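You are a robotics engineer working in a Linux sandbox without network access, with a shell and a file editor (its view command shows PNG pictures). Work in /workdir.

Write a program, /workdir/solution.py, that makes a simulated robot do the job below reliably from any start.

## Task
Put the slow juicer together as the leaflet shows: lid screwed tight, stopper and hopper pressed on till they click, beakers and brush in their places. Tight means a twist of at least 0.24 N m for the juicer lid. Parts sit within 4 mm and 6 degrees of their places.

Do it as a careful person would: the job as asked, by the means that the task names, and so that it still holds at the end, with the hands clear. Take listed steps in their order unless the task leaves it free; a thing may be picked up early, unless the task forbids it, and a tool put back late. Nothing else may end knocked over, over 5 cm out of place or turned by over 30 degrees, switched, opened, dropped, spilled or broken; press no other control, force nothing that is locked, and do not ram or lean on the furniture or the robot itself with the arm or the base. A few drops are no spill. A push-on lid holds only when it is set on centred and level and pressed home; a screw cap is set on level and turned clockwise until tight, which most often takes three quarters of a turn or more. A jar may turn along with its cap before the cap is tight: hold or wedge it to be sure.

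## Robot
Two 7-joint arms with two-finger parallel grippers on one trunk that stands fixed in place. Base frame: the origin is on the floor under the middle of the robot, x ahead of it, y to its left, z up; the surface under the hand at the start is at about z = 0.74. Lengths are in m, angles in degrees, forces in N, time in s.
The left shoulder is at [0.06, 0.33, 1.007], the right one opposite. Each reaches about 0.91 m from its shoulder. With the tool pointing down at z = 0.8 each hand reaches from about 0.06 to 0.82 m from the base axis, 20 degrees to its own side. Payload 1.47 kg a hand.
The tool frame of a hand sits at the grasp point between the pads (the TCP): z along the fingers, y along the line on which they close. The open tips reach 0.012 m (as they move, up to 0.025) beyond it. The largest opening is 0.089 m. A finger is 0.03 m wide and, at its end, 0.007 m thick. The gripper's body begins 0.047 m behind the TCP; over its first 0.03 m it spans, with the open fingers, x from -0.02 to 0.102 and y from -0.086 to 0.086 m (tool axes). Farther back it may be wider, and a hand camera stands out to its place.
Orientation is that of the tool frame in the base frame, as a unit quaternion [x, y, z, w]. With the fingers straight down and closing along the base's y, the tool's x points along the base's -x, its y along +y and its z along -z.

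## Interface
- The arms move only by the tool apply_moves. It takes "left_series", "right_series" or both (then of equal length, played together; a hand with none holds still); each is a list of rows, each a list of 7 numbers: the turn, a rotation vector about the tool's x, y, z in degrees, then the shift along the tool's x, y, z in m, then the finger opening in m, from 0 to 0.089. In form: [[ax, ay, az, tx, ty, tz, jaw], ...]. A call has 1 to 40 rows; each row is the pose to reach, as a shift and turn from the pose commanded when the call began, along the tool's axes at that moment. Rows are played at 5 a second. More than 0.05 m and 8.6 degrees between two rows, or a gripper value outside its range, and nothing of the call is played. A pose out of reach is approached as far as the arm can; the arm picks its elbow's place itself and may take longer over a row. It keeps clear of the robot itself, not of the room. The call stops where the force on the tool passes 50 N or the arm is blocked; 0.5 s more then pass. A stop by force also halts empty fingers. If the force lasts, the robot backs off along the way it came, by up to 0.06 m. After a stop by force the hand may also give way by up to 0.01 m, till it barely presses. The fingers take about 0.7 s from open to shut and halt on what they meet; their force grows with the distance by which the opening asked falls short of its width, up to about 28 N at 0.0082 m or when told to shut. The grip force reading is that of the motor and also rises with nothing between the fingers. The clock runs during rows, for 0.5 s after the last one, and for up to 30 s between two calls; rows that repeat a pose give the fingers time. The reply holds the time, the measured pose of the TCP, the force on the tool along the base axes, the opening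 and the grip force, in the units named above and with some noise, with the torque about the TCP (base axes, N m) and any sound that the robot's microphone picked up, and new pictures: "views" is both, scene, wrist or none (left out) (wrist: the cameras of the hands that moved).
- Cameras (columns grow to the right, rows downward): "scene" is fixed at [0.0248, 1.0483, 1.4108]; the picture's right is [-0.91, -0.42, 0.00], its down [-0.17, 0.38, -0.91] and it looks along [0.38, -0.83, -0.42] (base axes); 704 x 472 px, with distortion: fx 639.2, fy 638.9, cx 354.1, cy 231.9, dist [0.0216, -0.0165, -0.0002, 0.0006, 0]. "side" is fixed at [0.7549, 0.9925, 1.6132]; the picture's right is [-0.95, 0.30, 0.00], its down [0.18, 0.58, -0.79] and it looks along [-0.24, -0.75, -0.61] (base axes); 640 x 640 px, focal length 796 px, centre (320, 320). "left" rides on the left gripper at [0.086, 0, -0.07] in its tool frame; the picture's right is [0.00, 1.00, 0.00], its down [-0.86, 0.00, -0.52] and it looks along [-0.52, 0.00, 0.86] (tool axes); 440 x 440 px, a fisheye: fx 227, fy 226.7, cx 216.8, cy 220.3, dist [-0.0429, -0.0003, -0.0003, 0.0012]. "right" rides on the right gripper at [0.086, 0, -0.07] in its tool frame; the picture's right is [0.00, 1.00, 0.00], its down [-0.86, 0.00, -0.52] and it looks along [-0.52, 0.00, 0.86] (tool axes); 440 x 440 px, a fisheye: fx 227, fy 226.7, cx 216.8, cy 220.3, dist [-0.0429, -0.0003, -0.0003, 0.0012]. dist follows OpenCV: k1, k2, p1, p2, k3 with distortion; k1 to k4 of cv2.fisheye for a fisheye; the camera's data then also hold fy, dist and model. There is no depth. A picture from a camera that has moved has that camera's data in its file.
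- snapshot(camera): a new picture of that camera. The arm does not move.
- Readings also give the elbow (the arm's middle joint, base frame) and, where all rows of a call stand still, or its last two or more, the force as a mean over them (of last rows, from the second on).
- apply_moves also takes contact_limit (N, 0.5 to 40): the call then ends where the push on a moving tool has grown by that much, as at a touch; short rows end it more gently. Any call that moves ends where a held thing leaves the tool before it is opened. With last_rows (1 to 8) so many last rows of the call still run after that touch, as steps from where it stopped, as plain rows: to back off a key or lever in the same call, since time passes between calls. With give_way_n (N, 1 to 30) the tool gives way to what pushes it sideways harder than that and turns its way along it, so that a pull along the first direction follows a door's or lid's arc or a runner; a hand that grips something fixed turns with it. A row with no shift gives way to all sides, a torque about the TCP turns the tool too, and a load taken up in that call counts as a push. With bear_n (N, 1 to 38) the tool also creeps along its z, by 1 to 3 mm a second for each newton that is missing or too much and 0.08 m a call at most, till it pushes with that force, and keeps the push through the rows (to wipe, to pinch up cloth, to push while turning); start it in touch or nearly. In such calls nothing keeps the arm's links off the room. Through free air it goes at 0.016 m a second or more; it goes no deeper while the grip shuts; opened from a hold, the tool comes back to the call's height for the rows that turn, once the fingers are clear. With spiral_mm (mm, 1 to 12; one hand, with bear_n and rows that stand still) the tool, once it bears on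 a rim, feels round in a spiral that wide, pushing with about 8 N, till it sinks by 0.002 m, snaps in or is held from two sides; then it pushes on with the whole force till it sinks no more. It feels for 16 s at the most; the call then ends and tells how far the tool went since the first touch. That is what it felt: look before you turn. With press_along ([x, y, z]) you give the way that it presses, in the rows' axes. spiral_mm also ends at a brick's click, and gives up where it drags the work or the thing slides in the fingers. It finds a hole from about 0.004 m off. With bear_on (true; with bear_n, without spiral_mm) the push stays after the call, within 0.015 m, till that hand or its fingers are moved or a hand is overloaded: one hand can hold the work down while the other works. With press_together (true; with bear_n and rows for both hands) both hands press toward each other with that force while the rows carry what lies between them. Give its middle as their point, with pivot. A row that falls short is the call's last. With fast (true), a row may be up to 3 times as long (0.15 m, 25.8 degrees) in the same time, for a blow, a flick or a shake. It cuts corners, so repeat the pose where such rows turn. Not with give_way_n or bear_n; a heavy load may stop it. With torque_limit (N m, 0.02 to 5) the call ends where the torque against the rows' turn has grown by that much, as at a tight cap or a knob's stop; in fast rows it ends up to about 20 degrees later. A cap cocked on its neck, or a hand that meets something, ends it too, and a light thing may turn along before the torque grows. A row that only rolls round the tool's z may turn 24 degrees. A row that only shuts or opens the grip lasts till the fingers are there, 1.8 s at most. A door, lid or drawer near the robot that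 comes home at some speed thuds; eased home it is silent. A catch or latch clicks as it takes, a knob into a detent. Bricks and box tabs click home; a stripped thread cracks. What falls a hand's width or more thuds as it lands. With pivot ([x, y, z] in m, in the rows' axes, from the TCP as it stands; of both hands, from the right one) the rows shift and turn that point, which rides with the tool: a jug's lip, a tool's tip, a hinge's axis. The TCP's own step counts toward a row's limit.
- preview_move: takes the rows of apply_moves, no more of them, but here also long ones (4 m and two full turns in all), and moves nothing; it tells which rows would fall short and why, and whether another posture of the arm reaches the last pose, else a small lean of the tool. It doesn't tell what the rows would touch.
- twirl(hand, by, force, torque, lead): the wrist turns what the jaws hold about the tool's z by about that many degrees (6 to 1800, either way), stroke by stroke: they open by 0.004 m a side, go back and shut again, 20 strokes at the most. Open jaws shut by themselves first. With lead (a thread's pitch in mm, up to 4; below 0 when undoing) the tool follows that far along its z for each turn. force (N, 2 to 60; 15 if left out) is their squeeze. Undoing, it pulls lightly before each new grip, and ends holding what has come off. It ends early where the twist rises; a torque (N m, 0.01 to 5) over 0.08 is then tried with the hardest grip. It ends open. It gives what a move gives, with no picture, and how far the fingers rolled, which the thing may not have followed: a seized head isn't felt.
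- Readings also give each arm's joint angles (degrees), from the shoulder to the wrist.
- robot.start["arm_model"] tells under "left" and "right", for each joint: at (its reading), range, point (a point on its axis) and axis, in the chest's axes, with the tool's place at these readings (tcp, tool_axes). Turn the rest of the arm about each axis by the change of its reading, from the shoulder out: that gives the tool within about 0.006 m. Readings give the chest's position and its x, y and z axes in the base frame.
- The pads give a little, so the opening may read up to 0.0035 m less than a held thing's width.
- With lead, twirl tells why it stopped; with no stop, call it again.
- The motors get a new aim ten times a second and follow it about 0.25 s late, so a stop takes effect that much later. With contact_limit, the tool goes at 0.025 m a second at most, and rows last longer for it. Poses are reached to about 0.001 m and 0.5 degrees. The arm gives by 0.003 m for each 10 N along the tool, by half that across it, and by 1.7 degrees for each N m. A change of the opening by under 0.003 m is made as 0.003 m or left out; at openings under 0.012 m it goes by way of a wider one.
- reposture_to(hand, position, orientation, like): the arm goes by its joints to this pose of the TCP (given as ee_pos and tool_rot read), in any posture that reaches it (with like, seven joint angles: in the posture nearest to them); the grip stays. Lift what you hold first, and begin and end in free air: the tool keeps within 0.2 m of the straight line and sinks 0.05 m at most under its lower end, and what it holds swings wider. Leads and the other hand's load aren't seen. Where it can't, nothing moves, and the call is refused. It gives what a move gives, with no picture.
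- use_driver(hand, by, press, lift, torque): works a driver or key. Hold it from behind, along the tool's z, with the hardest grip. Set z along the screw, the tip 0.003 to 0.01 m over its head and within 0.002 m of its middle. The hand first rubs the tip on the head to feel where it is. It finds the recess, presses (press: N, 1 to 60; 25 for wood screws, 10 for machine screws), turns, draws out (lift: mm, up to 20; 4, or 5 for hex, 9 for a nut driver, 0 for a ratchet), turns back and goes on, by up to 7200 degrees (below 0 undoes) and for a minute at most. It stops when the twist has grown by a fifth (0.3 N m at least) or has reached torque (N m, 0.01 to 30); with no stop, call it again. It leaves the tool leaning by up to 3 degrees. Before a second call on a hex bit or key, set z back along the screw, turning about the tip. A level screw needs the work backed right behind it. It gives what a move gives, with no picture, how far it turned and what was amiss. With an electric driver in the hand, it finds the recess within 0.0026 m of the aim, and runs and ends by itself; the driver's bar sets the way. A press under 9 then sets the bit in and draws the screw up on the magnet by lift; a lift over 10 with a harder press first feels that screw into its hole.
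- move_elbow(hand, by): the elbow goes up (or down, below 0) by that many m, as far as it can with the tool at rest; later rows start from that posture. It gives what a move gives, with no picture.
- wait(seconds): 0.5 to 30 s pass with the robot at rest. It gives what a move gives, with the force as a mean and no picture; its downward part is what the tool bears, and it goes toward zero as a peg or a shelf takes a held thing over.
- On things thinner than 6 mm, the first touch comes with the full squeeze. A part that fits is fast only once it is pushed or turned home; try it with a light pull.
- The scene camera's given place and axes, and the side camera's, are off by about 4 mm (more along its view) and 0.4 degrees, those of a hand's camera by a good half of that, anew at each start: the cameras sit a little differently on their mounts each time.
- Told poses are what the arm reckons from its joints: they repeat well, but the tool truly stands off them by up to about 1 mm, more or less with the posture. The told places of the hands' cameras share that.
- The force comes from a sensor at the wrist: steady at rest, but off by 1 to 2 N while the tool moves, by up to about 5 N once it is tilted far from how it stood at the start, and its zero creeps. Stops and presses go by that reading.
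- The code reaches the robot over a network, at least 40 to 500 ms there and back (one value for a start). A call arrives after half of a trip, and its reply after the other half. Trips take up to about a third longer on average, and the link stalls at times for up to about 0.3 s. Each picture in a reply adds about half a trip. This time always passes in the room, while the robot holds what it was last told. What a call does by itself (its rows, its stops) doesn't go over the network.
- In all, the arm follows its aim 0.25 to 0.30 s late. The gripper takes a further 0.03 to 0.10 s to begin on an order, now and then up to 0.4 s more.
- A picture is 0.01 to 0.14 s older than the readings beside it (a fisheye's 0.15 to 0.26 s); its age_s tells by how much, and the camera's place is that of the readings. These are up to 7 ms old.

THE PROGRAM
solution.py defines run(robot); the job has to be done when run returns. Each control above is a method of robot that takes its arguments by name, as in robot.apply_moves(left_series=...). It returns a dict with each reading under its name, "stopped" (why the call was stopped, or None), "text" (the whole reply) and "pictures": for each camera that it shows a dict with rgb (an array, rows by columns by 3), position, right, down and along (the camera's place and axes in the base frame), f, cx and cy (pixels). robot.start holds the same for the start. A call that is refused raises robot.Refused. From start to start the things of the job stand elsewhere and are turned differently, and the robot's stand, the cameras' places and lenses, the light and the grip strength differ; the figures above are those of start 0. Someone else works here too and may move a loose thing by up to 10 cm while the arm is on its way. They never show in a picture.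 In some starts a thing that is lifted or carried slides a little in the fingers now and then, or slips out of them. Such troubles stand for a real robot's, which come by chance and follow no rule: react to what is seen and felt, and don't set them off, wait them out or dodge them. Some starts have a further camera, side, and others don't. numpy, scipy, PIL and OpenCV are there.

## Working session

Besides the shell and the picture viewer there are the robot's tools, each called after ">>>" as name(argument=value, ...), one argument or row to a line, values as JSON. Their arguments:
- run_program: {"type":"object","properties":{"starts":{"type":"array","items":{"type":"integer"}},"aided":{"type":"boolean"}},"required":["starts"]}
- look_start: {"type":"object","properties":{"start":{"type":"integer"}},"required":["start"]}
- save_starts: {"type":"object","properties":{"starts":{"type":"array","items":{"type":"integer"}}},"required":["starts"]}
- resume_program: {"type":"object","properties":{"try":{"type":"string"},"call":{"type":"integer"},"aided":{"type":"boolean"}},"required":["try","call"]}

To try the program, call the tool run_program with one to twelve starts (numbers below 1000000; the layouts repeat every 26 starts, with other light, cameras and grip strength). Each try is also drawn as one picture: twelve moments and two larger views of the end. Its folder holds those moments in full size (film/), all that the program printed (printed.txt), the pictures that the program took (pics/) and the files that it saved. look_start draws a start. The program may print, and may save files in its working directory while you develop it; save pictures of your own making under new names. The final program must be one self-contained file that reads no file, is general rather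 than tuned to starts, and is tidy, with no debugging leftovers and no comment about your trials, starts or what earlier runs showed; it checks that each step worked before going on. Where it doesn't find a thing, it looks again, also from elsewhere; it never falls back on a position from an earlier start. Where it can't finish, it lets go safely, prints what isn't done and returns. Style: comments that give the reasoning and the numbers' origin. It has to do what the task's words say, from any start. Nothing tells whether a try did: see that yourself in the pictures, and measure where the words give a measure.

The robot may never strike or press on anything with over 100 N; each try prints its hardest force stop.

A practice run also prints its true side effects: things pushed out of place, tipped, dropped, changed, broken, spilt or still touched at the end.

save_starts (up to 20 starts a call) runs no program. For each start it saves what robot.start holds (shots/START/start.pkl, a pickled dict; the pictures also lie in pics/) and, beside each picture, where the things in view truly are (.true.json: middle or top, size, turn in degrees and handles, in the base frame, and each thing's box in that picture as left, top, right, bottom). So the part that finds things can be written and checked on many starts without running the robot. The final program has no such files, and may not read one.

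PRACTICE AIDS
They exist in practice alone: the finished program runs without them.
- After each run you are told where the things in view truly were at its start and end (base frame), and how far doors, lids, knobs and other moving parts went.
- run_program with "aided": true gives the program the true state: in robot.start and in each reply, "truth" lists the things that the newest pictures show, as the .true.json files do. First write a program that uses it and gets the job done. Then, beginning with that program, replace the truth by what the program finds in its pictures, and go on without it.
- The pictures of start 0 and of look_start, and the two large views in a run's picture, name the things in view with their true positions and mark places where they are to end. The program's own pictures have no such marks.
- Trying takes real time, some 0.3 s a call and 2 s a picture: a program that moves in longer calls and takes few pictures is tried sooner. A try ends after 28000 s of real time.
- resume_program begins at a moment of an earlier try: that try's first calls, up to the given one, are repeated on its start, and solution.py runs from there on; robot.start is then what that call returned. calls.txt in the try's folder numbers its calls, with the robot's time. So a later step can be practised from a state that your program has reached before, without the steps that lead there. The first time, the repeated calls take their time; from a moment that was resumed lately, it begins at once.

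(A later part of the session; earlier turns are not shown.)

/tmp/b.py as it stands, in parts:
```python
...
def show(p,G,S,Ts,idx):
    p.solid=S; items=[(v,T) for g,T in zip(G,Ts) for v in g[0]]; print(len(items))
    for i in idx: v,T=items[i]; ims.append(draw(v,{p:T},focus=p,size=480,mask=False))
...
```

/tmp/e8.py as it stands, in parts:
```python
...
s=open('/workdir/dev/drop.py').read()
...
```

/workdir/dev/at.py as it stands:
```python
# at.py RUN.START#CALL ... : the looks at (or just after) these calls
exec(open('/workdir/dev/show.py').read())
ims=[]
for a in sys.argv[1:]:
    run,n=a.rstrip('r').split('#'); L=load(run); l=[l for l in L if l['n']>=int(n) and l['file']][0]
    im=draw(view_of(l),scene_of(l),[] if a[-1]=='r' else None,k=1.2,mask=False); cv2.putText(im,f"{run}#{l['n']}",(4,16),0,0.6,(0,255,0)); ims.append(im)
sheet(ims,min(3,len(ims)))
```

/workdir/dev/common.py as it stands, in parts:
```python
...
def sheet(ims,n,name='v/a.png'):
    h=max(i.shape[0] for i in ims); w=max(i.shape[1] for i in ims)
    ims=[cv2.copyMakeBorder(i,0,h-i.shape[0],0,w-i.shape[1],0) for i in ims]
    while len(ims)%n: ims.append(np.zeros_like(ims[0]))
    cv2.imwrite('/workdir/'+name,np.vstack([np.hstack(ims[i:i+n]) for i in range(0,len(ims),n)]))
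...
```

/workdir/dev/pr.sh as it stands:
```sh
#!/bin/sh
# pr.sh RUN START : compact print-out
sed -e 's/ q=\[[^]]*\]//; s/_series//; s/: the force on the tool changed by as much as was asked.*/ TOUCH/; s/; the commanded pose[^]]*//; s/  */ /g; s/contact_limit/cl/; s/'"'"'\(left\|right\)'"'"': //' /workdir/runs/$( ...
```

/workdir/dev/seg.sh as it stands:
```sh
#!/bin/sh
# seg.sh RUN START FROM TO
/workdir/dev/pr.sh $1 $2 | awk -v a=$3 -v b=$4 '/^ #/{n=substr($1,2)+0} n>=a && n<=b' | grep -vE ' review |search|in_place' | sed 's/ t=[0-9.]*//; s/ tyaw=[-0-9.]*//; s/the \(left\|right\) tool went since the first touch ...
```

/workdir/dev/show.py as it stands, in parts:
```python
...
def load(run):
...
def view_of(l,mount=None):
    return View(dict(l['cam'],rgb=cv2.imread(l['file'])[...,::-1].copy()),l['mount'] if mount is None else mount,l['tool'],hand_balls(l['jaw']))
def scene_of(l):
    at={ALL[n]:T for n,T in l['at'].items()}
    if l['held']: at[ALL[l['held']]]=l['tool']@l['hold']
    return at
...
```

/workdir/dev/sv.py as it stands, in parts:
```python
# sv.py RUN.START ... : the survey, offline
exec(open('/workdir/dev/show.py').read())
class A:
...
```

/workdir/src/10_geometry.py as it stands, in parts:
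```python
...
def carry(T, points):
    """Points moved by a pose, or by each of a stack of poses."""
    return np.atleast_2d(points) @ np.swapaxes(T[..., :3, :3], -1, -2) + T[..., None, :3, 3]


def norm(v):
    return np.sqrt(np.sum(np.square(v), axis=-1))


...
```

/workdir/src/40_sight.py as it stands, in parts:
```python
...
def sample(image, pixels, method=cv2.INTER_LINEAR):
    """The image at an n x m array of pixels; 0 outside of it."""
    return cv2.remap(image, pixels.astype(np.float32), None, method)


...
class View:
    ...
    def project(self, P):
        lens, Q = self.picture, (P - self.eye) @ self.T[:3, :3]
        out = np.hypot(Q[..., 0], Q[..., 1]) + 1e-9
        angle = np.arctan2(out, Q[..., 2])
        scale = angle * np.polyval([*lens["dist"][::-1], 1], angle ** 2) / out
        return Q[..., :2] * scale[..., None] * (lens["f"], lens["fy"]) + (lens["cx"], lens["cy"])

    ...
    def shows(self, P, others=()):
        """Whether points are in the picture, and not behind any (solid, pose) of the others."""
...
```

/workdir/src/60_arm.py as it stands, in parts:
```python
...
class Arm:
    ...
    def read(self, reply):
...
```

```bash
cd /workdir && export OMP_NUM_THREADS=1 && cat > dev/crop.py <<'E'
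# crop.py RUN.START FROM TO x y z (mm) [r] : crops round a point in the looks between two calls
exec(open('/workdir/dev/show.py').read())
L=[l for l in load(sys.argv[1]) if int(sys.argv[2])<=l['n']<=int(sys.argv[3]) and l['file']]; P=np.array(sys.argv[4:7],float)/1e3; r=float(sys.argv[7])/1e3 if sys.argv[7:] else 0.05; ims=[]
for l in L:
    v=view_of(l); c=v.project(P[None])[0]; d=norm(v.eye-P); k=100/(227*r/d)
    if not v.shows(P[None])[0]: continue
    im=cv2.warpAffine(v.picture['rgb'][...,::-1],np.array([[-k,0,100+k*c[0]],[0,-k,100+k*c[1]]]),(200,200),flags=cv2.INTER_CUBIC); im=(255*(im/255.)**0.7).astype(np.uint8)
    cv2.putText(im,f"#{l['n']} d{d*100:.0f} {int(v.shows(P[None],[(p.solid,T) for p,T in scene_of(l).items()])[0])}",(2,12),0,0.45,(0,255,0)); ims.append(im)
sheet(ims[:18],min(6,len(ims)))
E
python dev/crop.py 29.27 264 336 649 -52 763
```

```text
(no output)
```

View /workdir/v/a.png

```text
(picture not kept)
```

```bash
cd /workdir && export OMP_NUM_THREADS=1 && cat > /tmp/t.py <<'E'
exec(open('/workdir/dev/show.py').read())
np.set_printoptions(precision=2)
L=load('29.27'); P=np.array([0.649,-0.052,0.763])
for l in L:
    if l['n'] in (270,277,315,318,331,334):
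        v=view_of(l); Q=P+np.random.default_rng(0).normal(0,0.003,(50,3)); print(l['n'],np.median(sample(v.tint,v.project(Q)[None])[0],0))
# spread of each part's tint over many looks
from collections import defaultdict
D=defaultdict(list)
for run in ('29.26','29.27','29.28','29.40','29.48','26.20','26.21','26.24'):
    for l in load(run)[8::4]:
        if not l['file']: continue
        v=view_of(l); at=scene_of(l)
        for p,T in at.items():
            P=carry(T,p.spots); s=v.shows(P,[(o.solid,U) for o,U in at.items() if o is not p])
            if s.mean()>0.7 and norm(P-v.eye).min()<0.4: D[p].append(np.median(sample(v.tint,v.project(P[s])[None])[0],0))
for p,a in D.items():
    a=np.array(a); print(p.name[-8:],len(a),p.colour,*[np.percentile(a[:,k],[3,50,97]) for k in range(3)])
E
python /tmp/t.py
```

```text
270 [-1.33  0.47  0.64]
277 [-1.79  0.38  0.69]
315 [-1.47  0.36  0.6 ]
318 [-1.3   0.33  0.57]
331 [-1.07  0.37  0.6 ]
334 [-1.05  0.33  0.59]
ing bowl 58 [-0.35 -0.05  0.05] [-0.67 -0.28 -0.06] [-0.08 -0.04 -0.01] [0.01 0.05 0.09]
p beaker 92 [-0.65 -0.5  -0.5 ] [-1.7  -1.16 -0.45] [-0.6  -0.5  -0.06] [-0.61 -0.52  0.01]
e beaker 39 [ 0.    0.01 -0.03] [-0.59  0.03  0.38] [-0.02  0.02  0.09] [-0.06 -0.02  0.01]
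am sieve 89 [-0.15  0.    0.03] [-0.72 -0.33  0.1 ] [-0.04  0.01  0.04] [-0.05  0.    0.05]
ng brush 104 [-0.32 -0.35  0.48] [-0.99 -0.55 -0.25] [-0.51 -0.35 -0.16] [0.33 0.49 0.58]
er frame 56 [-0.4   0.55 -0.47] [-0.83 -0.58 -0.32] [0.46 0.57 0.69] [-0.75 -0.53 -0.35]
ner cone 70 [-0.75  0.    0.01] [-1.24 -0.9  -0.51] [-0.03  0.    0.05] [-0.04  0.01  0.05]
auger 68 [-0.8   0.31 -0.31] [-1.26 -0.97 -0.72] [0.19 0.31 0.37] [-0.39 -0.31 -0.16]
base 34 [-1.1   0.98  0.  ] [-1.09 -0.91 -0.23] [-0.04  0.07  0.84] [-0.04  0.    0.06]
r hopper 69 [ 0.05  0.02 -0.03] [-0.2   0.18  0.45] [-0.01  0.02  0.06] [-0.06 -0.03  0.01]
 stopper 59 [-0.35  0.25  0.45] [-0.85 -0.34 -0.02] [0.   0.21 0.28] [0.01 0.38 0.52]
d pusher 69 [-1.1  0.   0. ] [-1.56 -1.31 -0.84] [-0.04  0.    0.04] [-0.02  0.01  0.05]
icer lid 40 [-0.52 -0.01  0.04] [-0.89 -0.49 -0.13] [-0.06 -0.01  0.02] [0.01 0.04 0.09]
```

```bash
cd /workdir && cat src/10_geometry.py src/20_body.py
```

```text
import re
from collections import Counter, namedtuple
from copy import copy
from functools import cache
from itertools import islice, product

import cv2
import numpy as np
from scipy.sparse.csgraph import dijkstra
from scipy.spatial import KDTree
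from scipy.spatial.transform import Rotation

TABLE = 0.74                      # height of the table top, as the task gives it
UP = np.array([0.0, 0.0, 1.0])
MM = 0.001


# ---------------------------------------------------------------------------
# Poses: 4 x 4 matrices in metres; angles are degrees unless a name says not
# ---------------------------------------------------------------------------

def pose(p=(0.0, 0.0, 0.0), R=None):
    T = np.eye(4)
    T[:3, 3] = p
    if R is not None:
        T[:3, :3] = R
    return T


def shift(x=0.0, y=0.0, z=0.0):
    return pose((x, y, z))


def turn(axis, angle):
    """A turn about the x, y or z axis."""
    i, j = {"x": (1, 2), "y": (2, 0), "z": (0, 1)}[axis]
    c, s = np.cos(np.radians(angle)), np.sin(np.radians(angle))
    T = np.eye(4)
    T[i, i], T[i, j], T[j, i], T[j, j] = c, -s, s, c
    return T


def small(v):
    """The pose of a shift v[:3] and a rotation vector v[3:] (radians), or a stack of them."""
    if v.ndim == 1:
        return pose(v[:3], cv2.Rodrigues(v[3:])[0])
    T = np.tile(np.eye(4), (len(v), 1, 1))
    T[:, :3, :3], T[:, :3, 3] = Rotation.from_rotvec(v[:, 3:]).as_matrix(), v[:, :3]
    return T


def inverse(T):
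    return np.linalg.inv(T)


def carry(T, points):
    """Points moved by a pose, or by each of a stack of poses."""
    return np.atleast_2d(points) @ np.swapaxes(T[..., :3, :3], -1, -2) + T[..., None, :3, 3]


def norm(v):
    return np.sqrt(np.sum(np.square(v), axis=-1))


def unit(v):
    return v / (norm(v)[..., None] + 1e-12)


def wrap(angle, period=360.0):
    return (angle + period / 2) % period - period / 2


def yaw_of(T):
    return np.degrees(np.arctan2(T[1, 0] - T[0, 1], T[0, 0] + T[1, 1]))


def tilt_of(T):
    return np.degrees(np.arccos(np.clip(T[2, 2], -1, 1)))


def standing(x, y, yaw=0.0):
    return shift(x, y, TABLE) @ turn("z", yaw)


def between(A, B, share):
    """The pose so far along the straight way from A to B."""
    spin = Rotation.from_matrix(A[:3, :3].T @ B[:3, :3]).as_rotvec()
    return pose(A[:3, 3] + share * (B[:3, 3] - A[:3, 3]),
                A[:3, :3] @ cv2.Rodrigues(spin * share)[0])


def apart(A, B):
    """Distance and angle between two poses."""
    cosine = (np.trace(A[:3, :3].T @ B[:3, :3]) - 1) / 2
    return norm(A[:3, 3] - B[:3, 3]), np.degrees(np.arccos(np.clip(cosine, -1, 1)))


# ---------------------------------------------------------------------------
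# Solids. One description serves for the edges that a camera should see, for
# what hides them, and for the clearance of the hands.
# ---------------------------------------------------------------------------

class Lathe:
    """A solid of revolution about z from its (radius, height) outline in mm.

    A corner with a third number, 0, is rounded or inside: it shows only as an outline.
    """
    CELL, PAD = 0.4 * MM, 0.012

    def __init__(self, outline, at=(0, 0)):
        self.corners = np.array([c[:2] for c in outline]) * MM
        self.sharp = np.array([len(c) == 2 and c[0] > 0 for c in outline])
        self.walls = np.roll(self.corners, -1, 0) - self.corners
        self.at = np.array([at[0], at[1], 0.0]) * MM
        self.low = np.array([-self.PAD, self.corners[:, 1].min() - self.PAD])
        self.high = self.corners.max(0) + self.PAD
        cols, rows = np.ceil((self.high - self.low) / self.CELL).astype(int) + 2
        drawn = self.corners.copy()
        drawn[drawn[:, 0] == 0, 0] = -2 * self.PAD     # the axis is no surface
        inside = np.zeros((rows, cols), np.uint8)
        cv2.fillPoly(inside, [np.round((drawn - self.low) / self.CELL).astype(np.int32)], 1)
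        out, deep = (cv2.distanceTransform(m, cv2.DIST_L2, cv2.DIST_MASK_PRECISE)
                     for m in (1 - inside, inside))
        self.table = (out - np.maximum(deep - 1, 0)) * self.CELL

    def distance(self, P):
        r = np.hypot(P[..., 0] - self.at[0], P[..., 1] - self.at[1])
        rc, zc = np.minimum(r, self.high[0]), np.clip(P[..., 2], self.low[1], self.high[1])
        near = self.table[((zc - self.low[1]) / self.CELL + 0.5).astype(int),
                          ((rc - self.low[0]) / self.CELL + 0.5).astype(int)]
        beyond = np.hypot(r - rc, P[..., 2] - zc)
        return np.where(beyond > 0, np.sqrt(near ** 2 + beyond * (beyond + 2 * self.PAD)), near)

    def ring(self, r, z, step):
        a = np.linspace(0, 2 * np.pi, max(12, int(2 * np.pi * r / step)), endpoint=False)
        c, s = np.cos(a), np.sin(a)
        return np.c_[r * c, r * s, np.full_like(a, z)] + self.at, np.c_[-s, c, 0 * a]

    def edges(self, eye, step):
        """Points and directions of the sharp rims and of the outline seen from eye."""
        def faces(wall, P):
            normals = unit((P - self.at) * [1, 1, 0]) * wall[1] - UP * wall[0]
            return np.sum(normals * (eye - P), 1) > 0

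        found, (x, y, height) = [], eye - self.at
        for (r, z), sharp, before, wall in zip(self.corners, self.sharp,
                                               np.roll(self.walls, 1, 0), self.walls):
            if sharp or r > 0 and before[0] * wall[1] > before[1] * wall[0]:
                P, D = self.ring(r, z, step)
                shown = sharp | (faces(before, P) != faces(wall, P))
                found.append((P[shown], D[shown]))
            count = round(1.5 * norm(wall) / step)
            if wall[1] <= 0 or not count:                   # outer walls run upward
                continue
            cosine = (r + (height - z) * wall[0] / wall[1]) / (np.hypot(x, y) + 1e-9)
            for side in (1, -1) if abs(cosine) < 1 else ():
                a = np.arctan2(y, x) + side * np.arccos(cosine)
                out = np.array([np.cos(a), np.sin(a), 0])
                line, share = out * wall[0] + UP * wall[1], (np.arange(count)[:, None] + 0.5) / count
                found.append((self.at + out * r + UP * z + share * line, np.tile(unit(line), (count, 1))))
        return found

    def skin(self, step):
        rings = []
        for a, b in zip(self.corners, np.roll(self.corners, -1, 0)):
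            if a[0] > 0 or b[0] > 0:
                count = int(np.ceil(norm(b - a) / step))
                rings += [self.ring(*(a + (b - a) * k / count), step)[0] for k in range(count)]
        return np.vstack(rings)


class Block:
    """A box from its x, y and z ranges in mm."""

    def __init__(self, x, y, z, yaw=0, sharp=True):
        low, high = np.array([x, y, z], float).T * MM
        self.half, self.sharp = (high - low) / 2, sharp
        self.T = turn("z", yaw) @ pose((low + high) / 2)

    def distance(self, P):
        d = np.abs((P - self.T[:3, 3]) @ self.T[:3, :3]) - self.half
        deepest = np.maximum(np.maximum(d[..., 0], d[..., 1]), d[..., 2])
        return norm(np.maximum(d, 0)) + np.minimum(deepest, 0)

    def edges(self, eye, step):
        found = []
        for k in range(3 if self.sharp else 0):
            count = int(2 * self.half[k] / step)
            for a, b in ((1, 1), (1, -1), (-1, 1), (-1, -1)) if count else ():
                P = np.tile(np.roll([0.0, a, b], k), (count, 1))
                P[:, k] = (2 * np.arange(count) + 2) / (count + 1) - 1
                found.append((carry(self.T, P * self.half), np.tile(self.T[:3, k], (count, 1))))
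        return found

    def skin(self, step):
        axes = [np.linspace(-1, 1, int(np.ceil(2 * h / step)) + 1) for h in self.half]
        P = np.stack(np.meshgrid(*axes), -1).reshape(-1, 3)
        return carry(self.T, P[np.abs(P).max(1) == 1] * self.half)


class Coil:
    """A round bead wound counter-clockwise about z between two (radius, height) in mm."""

    def __init__(self, first, last, turns, bead):
        self.first, self.rise = np.array(first) * MM, np.subtract(last, first) * MM
        self.turns, self.bead = turns, bead * MM

    def core(self, share):
        r, z = (self.first[k] + share * self.rise[k] for k in (0, 1))
        a = 2 * np.pi * self.turns * share
        return np.stack([r * np.cos(a), r * np.sin(a), z], -1)

    def distance(self, P):
        part_turn = np.arctan2(P[..., 1], P[..., 0]) / (2 * np.pi) % 1
        winding = np.round((P[..., 2] - self.first[1]) / self.rise[1] * self.turns - part_turn)
        winding = np.clip(winding, 0, np.floor(self.turns - part_turn))
        return norm(P - self.core((winding + part_turn) / self.turns)) - self.bead

    def along(self, step):
        length = np.pi * self.turns * (2 * self.first[0] + self.rise[0])
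        P = self.core(np.linspace(0, 1, int(length / step)))
        return P, unit(np.gradient(P, axis=0))

    def edges(self, eye, step):
        P, D = self.along(step)
        across = self.bead * unit(np.cross(D, eye - P))
        return [(P + across, D), (P - across, D)]

    def skin(self, step):
        P = self.along(step)[0]
        return P + self.bead * unit(P * [1, 1, 0])


class Solid:
    """A union of lathes, blocks and coils."""

    def __init__(self, *pieces):
        self.pieces = pieces
        self.points = self.skin(0.012)
        self.middle = (self.points.min(0) + self.points.max(0)) / 2
        self.size = norm(self.points - self.middle).max()
        self.height = self.points[:, 2].max()

    def distance(self, P):
        """Signed distance of points in the solid's own frame; below 0 inside."""
        return np.minimum.reduce([piece.distance(P) for piece in self.pieces])

    def skin(self, step):
        """Points all over the surface, about one step apart."""
        P = np.vstack([piece.skin(step) for piece in self.pieces])
        P = P[np.argsort(-norm(P - P.mean(0)))]          # keep the outermost of each cell
        return P[np.unique(np.round(P / (0.7 * step)), axis=0, return_index=True)[1]]

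    def hides(self, P, eye):
        """Whether the solid lies between each point and the eye (rays stepped by distance)."""
        way, length = unit(eye - P), norm(eye - P)
        nearest = np.sum((self.middle - P) * way, -1)
        gone = np.maximum(1.2 * MM, nearest - self.size)
        length = np.minimum(length, nearest + self.size)
        hidden = np.zeros(len(P), bool)
        live = np.flatnonzero(norm(P + nearest[:, None] * way - self.middle) < self.size)
        while len(live := live[gone[live] < length[live]]):
            ahead = gone[live, None] + np.arange(6) * 1.2 * MM
            d = self.distance(P[live, None] + ahead[..., None] * way[live, None])
            hidden[live] = d.min(1) < -0.3 * MM
            gone[live] = ahead[:, -1] + np.maximum(d[:, -1], 1.2 * MM)
            live = live[~hidden[live]]
        return hidden

    def edges(self, eye, step):
        """Points and directions of the edges that show from eye, in the solid's frame."""
        found = [edge for piece in self.pieces for edge in piece.edges(eye, step)]
        P, D = (np.vstack(part) for part in zip(*found))
        shown = (self.distance(P) > -0.5 * MM) & ~self.hides(P, eye)
        return P[shown], D[shown]

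    def lowest(self, T):
        return carry(T, self.points)[..., 2].min(-1)

    def resting(self, tilt):
        """The pose in which the solid rests on the table at this tilt, its middle over the origin."""
        T = turn("y", tilt) @ shift(z=-self.middle[2])
        return shift(z=TABLE - carry(T, self.skin(3 * MM))[:, 2].min()) @ T


# ---------------------------------------------------------------------------
# The robot's body: kinematics, and balls that cover hand and arm
# ---------------------------------------------------------------------------

OPEN = 0.089
CAMERA_AT = np.array([0.086, 0.0, -0.07])
POINT_DOWN = turn("y", 180)               # fingers down, camera on the robot's side
# The pads of the open fingers (mm, tool frame), measured in the hands' pictures.
OPEN_PADS = Solid(*[Block((-14.3, 14.3), (44.6, 53.3), (-28.2, 10.7), yaw) for yaw in (0, 180)])


def tip_depth(jaw):
    """How far the tips reach beyond the TCP: they swing on 55 mm links, 12 to 25 mm."""
    return np.sqrt(0.055 ** 2 - (jaw / 2 - 0.009) ** 2) - 0.030


def row_of_balls(a, b, count):
    return np.linspace(a, b, count)


def finger_balls(jaw):
    """Balls (x, y, z, radius in the tool frame) over both fingers and their links."""
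    y, z = jaw / 2 / MM, tip_depth(jaw) / MM
    side = np.vstack(
        [row_of_balls((-13, y + 3.5, z - back, 3.5), (13, y + 3.5, z - back, 3.5), 5)
         for back in (3, 13, 24, 35)]
        + [row_of_balls((x, y + 6, z - 12, 4), (x, y + 10, z - 44, 8), 4) for x in (-8, 8)]
        + [row_of_balls((x, y + 18, z - 52, 8), (x, 0.85 * y + 42, z - 70 - y / 10, 10), 3)
           for x in (-5, 5)])
    return np.vstack([side, side * [1, -1, 1, 1]]) * MM


PALM_BALLS = np.vstack(
    [row_of_balls((x, -41, -57, 12), (x, 41, -57, 12), 6) for x in (-12, 12)]
    + [row_of_balls((0, -27, -80, 31), (0, 27, -80, 31), 3),
       row_of_balls((0, -17, -112, 36), (0, 17, -112, 36), 2),
       row_of_balls((0, 0, -140, 42), (0, 0, -255, 44), 5),
       [(0, 42, -160, 14)],                                              # cable gland
       row_of_balls((-48, -10, -90, 15), (-48, 10, -90, 15), 2),         # box on the back
       row_of_balls((-48, -10, -107, 15), (-48, 10, -107, 15), 2),
       row_of_balls((45, 0, -113, 8), (70, 0, -94, 8), 3),               # camera's rod
       [(88, 0, -78, 21)]]) * MM                                         # camera

HAND_HULL = np.array([(0, -35, -20, 50), (0, 35, -20, 50), (0, 0, -90, 66), (0, 0, -170, 56),
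                      (78, 0, -84, 34)]) * MM                            # the same, roughly


def hand_balls(jaw):
    return np.vstack([finger_balls(jaw), PALM_BALLS])


# Balls over the links, measured in the fixed cameras' pictures. Each set hangs on one
# hinge: (index of the hinge, index of the roll joint along the link, balls), a ball being
# (forward, outward along the hinge, along the link, radius) in mm from the hinge's point.
LINK_BALLS = (
    (1, 2, [(0, -65, 0, 62), (0, -70, 70, 52), (0, -55, 135, 56), (0, 0, 160, 58)]),
    (3, 2, [(-45, -10, -55, 54), (0, 0, 0, 54)]),
    (3, 4, [(0, 64, 0, 50), (40, 66, 50, 44), (72, 60, 105, 46), (78, -5, 120, 52),
            (78, 10, 185, 50)]),
    (5, 4, [(0, 20, -105, 48), (0, 45, -55, 44), (0, 48, 0, 46), (0, -5, 0, 48)]),
)
COLUMN = 0.066                            # radius of the pillar under each shoulder
LEVERS = np.array([0.5, 0.7, 0.4, 0.5, 0.3, 0.35, 0.1])     # hand's travel for a radian of a joint


class Chain:
    """Kinematics of one arm, for many postures at a time (radians, shape n x 7)."""

    def __init__(self, start, side):
        model = start["arm_model"][side]
        chest = pose(start["chest position"], np.array(start["chest axes"]).T)
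        self.rest = np.radians(model["at"])
        self.low, self.high = np.radians(model["range"]).T
        self.points = carry(chest, np.array(model["point"]))
        self.axes = unit(np.array(model["axis"]) @ chest[:3, :3].T)
        tool = chest @ pose(model["tcp"], np.array(model["tool_axes"]).T)
        self.tool = pose(tool[:3, 3], Rotation.from_matrix(tool[:3, :3]).as_matrix())
        self.cross = np.array([np.cross(np.eye(3), a) for a in self.axes])
        self.shoulder = self.points[1]
        self.sense = np.sign(self.axes[0, 2])       # the left arm is the right one's mirror image

    def forward(self, q):
        """Tool poses, and a point on and the axis of each joint."""
        R, t = np.tile(np.eye(3), (len(q), 1, 1)), np.zeros((len(q), 3))
        points, axes = np.empty((2, len(q), 7, 3))
        for i, K in enumerate(self.cross):
            points[:, i], axes[:, i] = R @ self.points[i] + t, R @ self.axes[i]
            a = (q[:, i] - self.rest[i])[:, None, None]
            R = R @ (np.eye(3) + np.sin(a) * K + (1 - np.cos(a)) * (K @ K))
            t = points[:, i] - R @ self.points[i]
        T = np.tile(np.eye(4), (len(q), 1, 1))
        T[:, :3, :3], T[:, :3, 3] = R, t
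        return T @ self.tool, points, axes

    def solve(self, q, goals, swivel=None, rounds=5):
        """Postures that reach the goals from q, and whether they do.

        Without swivel the joints change as little as they can, which is how the robot
        itself follows rows. With it, the elbow leans so many radians to the arm's left.
        """
        for _ in range(rounds):
            T, points, axes = self.forward(q)
            spin = Rotation.from_matrix(goals[:, :3, :3] @ np.swapaxes(T[:, :3, :3], 1, 2))
            miss = np.hstack([goals[:, :3, 3] - T[:, :3, 3], 0.3 * spin.as_rotvec()])
            J = np.concatenate([np.cross(axes, T[:, None, :3, 3] - points), 0.3 * axes], 2)
            if swivel is not None:
                elbow, wrist = points[:, 3] - self.shoulder, points[:, 5] - self.shoulder
                left = unit(np.cross(UP, wrist))
                across = (np.cos(swivel)[:, None] * left
                          - np.sin(swivel)[:, None] * np.cross(unit(wrist), left))
                share = np.sum(elbow * wrist, 1) / np.sum(wrist * wrist, 1)
                rate = np.cross(axes, points[:, 3:4] - points) * (np.arange(7) < 3)[:, None]
                rate -= (share[:, None, None] * np.cross(axes, points[:, 5:6] - points)
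                         * (np.arange(7) < 4)[:, None])
                J = np.concatenate([J, rate @ across[:, :, None]], 2)
                miss = np.c_[miss, -np.sum(across * elbow, 1)]
            error = norm(miss)
            if error.max() < 0.05 * MM:
                break
            damping = (1e-5 + 0.1 * error ** 2)[:, None, None] * np.eye(miss.shape[1])
            step = (J @ np.linalg.solve(np.swapaxes(J, 1, 2) @ J + damping, miss[..., None]))[..., 0]
            q = q + step / np.maximum(1, np.abs(step).max(1) / 0.5)[:, None]
        return q, error < 0.7 * MM

    def postures(self, goals, swivel):
        """Elbow-up postures for the goals, with the last joint within its one turn."""
        away = goals[:, :3, 3] - 0.25 * goals[:, :3, 2] - self.shoulder
        q = np.tile(np.radians([0.0, 25, 0, 95, 0, 60, 0]), (len(goals), 1))
        q[:, 0] = self.sense * (np.arctan2(away[:, 1], away[:, 0]) + swivel)
        q[:, 2] = -self.sense * swivel
        rest = np.swapaxes(self.forward(q)[0], 1, 2)[:, :3, :3] @ goals[:, :3, :3]
        q[:, 6] = self.sense * np.arctan2(rest[:, 1, 0] - rest[:, 0, 1], rest[:, 0, 0] + rest[:, 1, 1])
        q, reached = self.solve(q, goals, swivel, rounds=22)
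        q[:, 6] = wrap(q[:, 6], 2 * np.pi)
        return q, reached & self.easy(q)

    def easy(self, q):
        """Off the joints' ends, and off the straight elbow, which lies at 23 degrees."""
        spare = np.minimum(q - self.low, self.high - q).min(-1)
        return (spare > np.radians(7)) & (q[..., 3] > np.radians(34))

    def link_balls(self, points, axes):
        """Middles (n x k x 3) and radii of the balls over the arm's links."""
        middles, radii = [], []
        for hinge, roll, balls in LINK_BALLS:
            balls = np.array(balls) * MM
            y, z = axes[:, hinge], self.sense * axes[:, roll]
            frame = np.stack([np.cross(y, z) * (1 if roll == 2 else -1), -self.sense * y, z], 1)
            middles.append(points[:, None, hinge] + balls[:, :3] @ frame)
            radii.append(balls[:, 3])
        return np.concatenate(middles, 1), np.concatenate(radii)
```

```bash
cd /workdir && export OMP_NUM_THREADS=1; dev/seg.sh 29 26 238 247 200 | sed 's/ q=\[[^]]*\]//'; grep -E 'juicing bowl' runs/029_start26/printed.txt | grep -E 'search|CLOSELY|VAIN|HUNT' | cut -c1-190 | sed -n '2,12p'; echo; grep -E '^ +#|strainer cone|wiper frame' runs/029_start40/printed.txt | awk '/^ +#/{n=substr($1,2)+0; next} n>=994 && n<=1040 {print n, $0}' | grep -v search | cut -c1-170 | head -20; python dev/at.py '29.26#157r' '29.26#160r' '29.26#164r' '29.40#947r' '29.40#951r' '29.40#955r'
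```

```text
 #238 wait l p=[542. 658. 890.2] F=[-0.5, 0.1, 0.9] M=[-0.03, -0.08, -0.01] w=88.8 {} 
CLOSELY juicing bowl from c=[584.8 667.4 795.1] yaw=152.5 tilt=123.1 | err=[ 3.8 793.4 -82.9] ttilt=65 merits=[0.0, 0.0, 0.0, 0.0] 49s
VAIN juicing bowl c=[584.8 667.4 795.1] yaw=152.5 tilt=123.1 | err=[ 3.8 793.4 -82.9] ttilt=65
Setback: the juicing bowl is nowhere to be seen
 #240 repos l p=[559.4 6.7 889.9] F=[-0.2, 0.3, 1.0] M=[-0.06, -0.03, 0.0] w=88.8 {} 
 #241 wait l p=[559.3 6.7 889.9] F=[-0.4, 0.1, 0.8] M=[-0.02, -0.05, 0.0] w=88.8 {} 
 #243 repos l p=[ 300. 330. 1046.6] F=[-0.5, 0.1, 1.1] M=[-0.02, -0.08, -0.01] w=88.8 {} 
 #244 repos r p=[ 382. -148.1 1048.4] F=[-0.6, -0.4, 0.0] M=[0.05, -0.1, 0.0] w=88.8 {} 
 #245 repos r p=[563.8 -56. 911.1] F=[-2.4, 6.1, 27.6] M=[-0.49, -0.35, 0.04] w=76.5 {} 
Setback: the right arm was held up on its way
 #246 repos r p=[539.7 -29.7 940. ] F=[-0.6, -0.3, -0.1] M=[0.04, -0.1, 0.0] w=88.8 {} 
 #247 repos r p=[539.4 -28.7 890. ] F=[-0.6, -0.6, 0.2] M=[0.08, -0.09, 0.0] w=88.8 {} 
  search <genexpr> juicing bowl s=0.61 n=762 c=[570.9 -72.8 897.4] yaw=-93.5 tilt=34.5 | err=[-1.1 -0.8 -0.6] tyaw=-90.0 ttilt=35 own=0.46 shade=0.72 merit=1.43
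CLOSELY juicing bowl from c=[570.9 -72.8 897.4] yaw=-93.5 tilt=34.5 | err=[-10.1  53.2  19.4] tyaw=-65.0 ttilt=65 merits=[0.0, 0.0, 0.0, 0.0] 31s
VAIN juicing bowl c=[570.9 -72.8 897.4] yaw=-93.5 tilt=34.5 | err=[-10.1  53.2  19.4] tyaw=-65.0 ttilt=65
  search <genexpr> juicing bowl s=0.42 n=371 c=[589.1 671.5 791.9] yaw=153.7 tilt=121.1 | err=[  8.1 797.5 -86.1] tyaw=-65.0 ttilt=65 own=0.40 shade=0.35 merit=0.99
  search <genexpr> juicing bowl s=0.38 n=431 c=[583.  666.1 795.6] yaw=-143.9 tilt=120.3 | err=[  2.  792.1 -82.4] tyaw=-65.0 ttilt=65 own=0.40 shade=0.36 merit=0.96
  search <genexpr> juicing bowl s=0.43 n=405 c=[584.8 667.4 795.1] yaw=152.5 tilt=123.1 | err=[  3.8 793.4 -82.9] tyaw=-65.0 ttilt=65 own=0.42 shade=0.36 merit=1.02
  search <genexpr> juicing bowl s=0.39 n=381 c=[588.1 667.2 801.4] yaw=141.8 tilt=113.5 | err=[  7.1 793.2 -76.6] tyaw=-65.0 ttilt=65 own=0.39 shade=0.37 merit=0.96
CLOSELY juicing bowl from c=[584.8 667.4 795.1] yaw=152.5 tilt=123.1 | err=[  3.8 793.4 -82.9] tyaw=-65.0 ttilt=65 merits=[0.0, 0.0, 0.0, 0.0] 49s
VAIN juicing bowl c=[584.8 667.4 795.1] yaw=152.5 tilt=123.1 | err=[  3.8 793.4 -82.9] tyaw=-65.0 ttilt=65
  search <genexpr> juicing bowl s=0.55 n=397 c=[ 656.9 -174.9  780.1] yaw=-163.9 tilt=10.4 | err=[-7.1 -9.9  2.1] tyaw=-98.0 ttilt=11 own=0.51 shade=0.76 merit=1.44
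  search <genexpr> juicing bowl s=0.54 n=1224 c=[ 658.6 -175.3  779.3] yaw=-166.7 tilt=11.1 | err=[ -5.4 -10.3   1.3] tyaw=-98.0 ttilt=11 own=0.51 shade=0.66 merit=1.38

994 CLOSELY strainer cone from c=[ 576.  -127.3  932.5] yaw=123.2 tilt=43.6 | err=[ 0.  -0.3  0.5] tyaw=-80.0 ttilt=44 merits=[0.0, 1.32, 1.36, 1.37] 8s
994   in_place strainer cone False off=[-0.5  0.6 39.6] tilt=43.8 yaw=-147.9
994 HUNT strainer cone c=[ 576.  -127.3  932.6] yaw=123.1 tilt=43.8 | err=[ 0.  -0.3  0.6] tyaw=-80.0 ttilt=44 18s
994 PLAN strainer cone none 5.1s
994 Setback: no hand can get at the strainer cone
994   in_place strainer cone False off=[-0.5  0.6 39.6] tilt=43.8 yaw=-147.9
1025 CLOSELY strainer cone from c=[ 855.6 -297.2  774.5] yaw=-3.0 tilt=56.3 | err=[ 279.6 -170.2 -157.5] tyaw=-80.0 ttilt=44 merits=[1.09, 0.0, 1.1, 1.14] 12s
1025   in_place strainer cone False off=[ 300.1 -163.9 -118.5] tilt=76.0 yaw=-85.2
1025   sight_seated wiper frame s=0.36 n=1492 UNSURE c=[ 576.2 -127.2  888.6] yaw=-172.6 tilt=0.3 | err=[ 0.2 -1.2  0.6] tyaw=-179.0 ttilt=0 d=1.1
1028   sight_seated wiper frame s=0.34 n=1917 UNSURE c=[ 575.9 -127.4  888.6] yaw=-176.1 tilt=0.3 | err=[-0.1 -1.4  0.6] tyaw=-179.0 ttilt=0 d=1.0
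1031   sight_seated wiper frame s=0.32 n=2351 UNSURE c=[ 576.2 -127.   888.7] yaw=-177.0 tilt=0.3 | err=[ 0.2 -1.   0.7] tyaw=-179.0 ttilt=0 d=1.6
1031 Setback: the wiper frame is not in its place
1031   in_place wiper frame True off=[-1.3 -1.3  0. ] tilt=0.0 yaw=-89.4
1037   sight_seated wiper frame s=0.35 n=701 UNSURE c=[ 576.2 -128.4  888.4] yaw=-177.5 tilt=1.2 | err=[ 0.2 -2.4  0.4] tyaw=-179.0 ttilt=0 d=0.8Traceback (most recent call last):
  File "/workdir/dev/at.py", line 5, in <module>
    run,n=a.rstrip('r').split('#'); L=load(run); l=[l for l in L if l['n']>=int(n) and l['file']][0]
                                                   ~~~~~~~~~~~~~~~~~~~~~~~~~~~~~~~~~~~~~~~~~~~~~~^^^
IndexError: list index out of range
```

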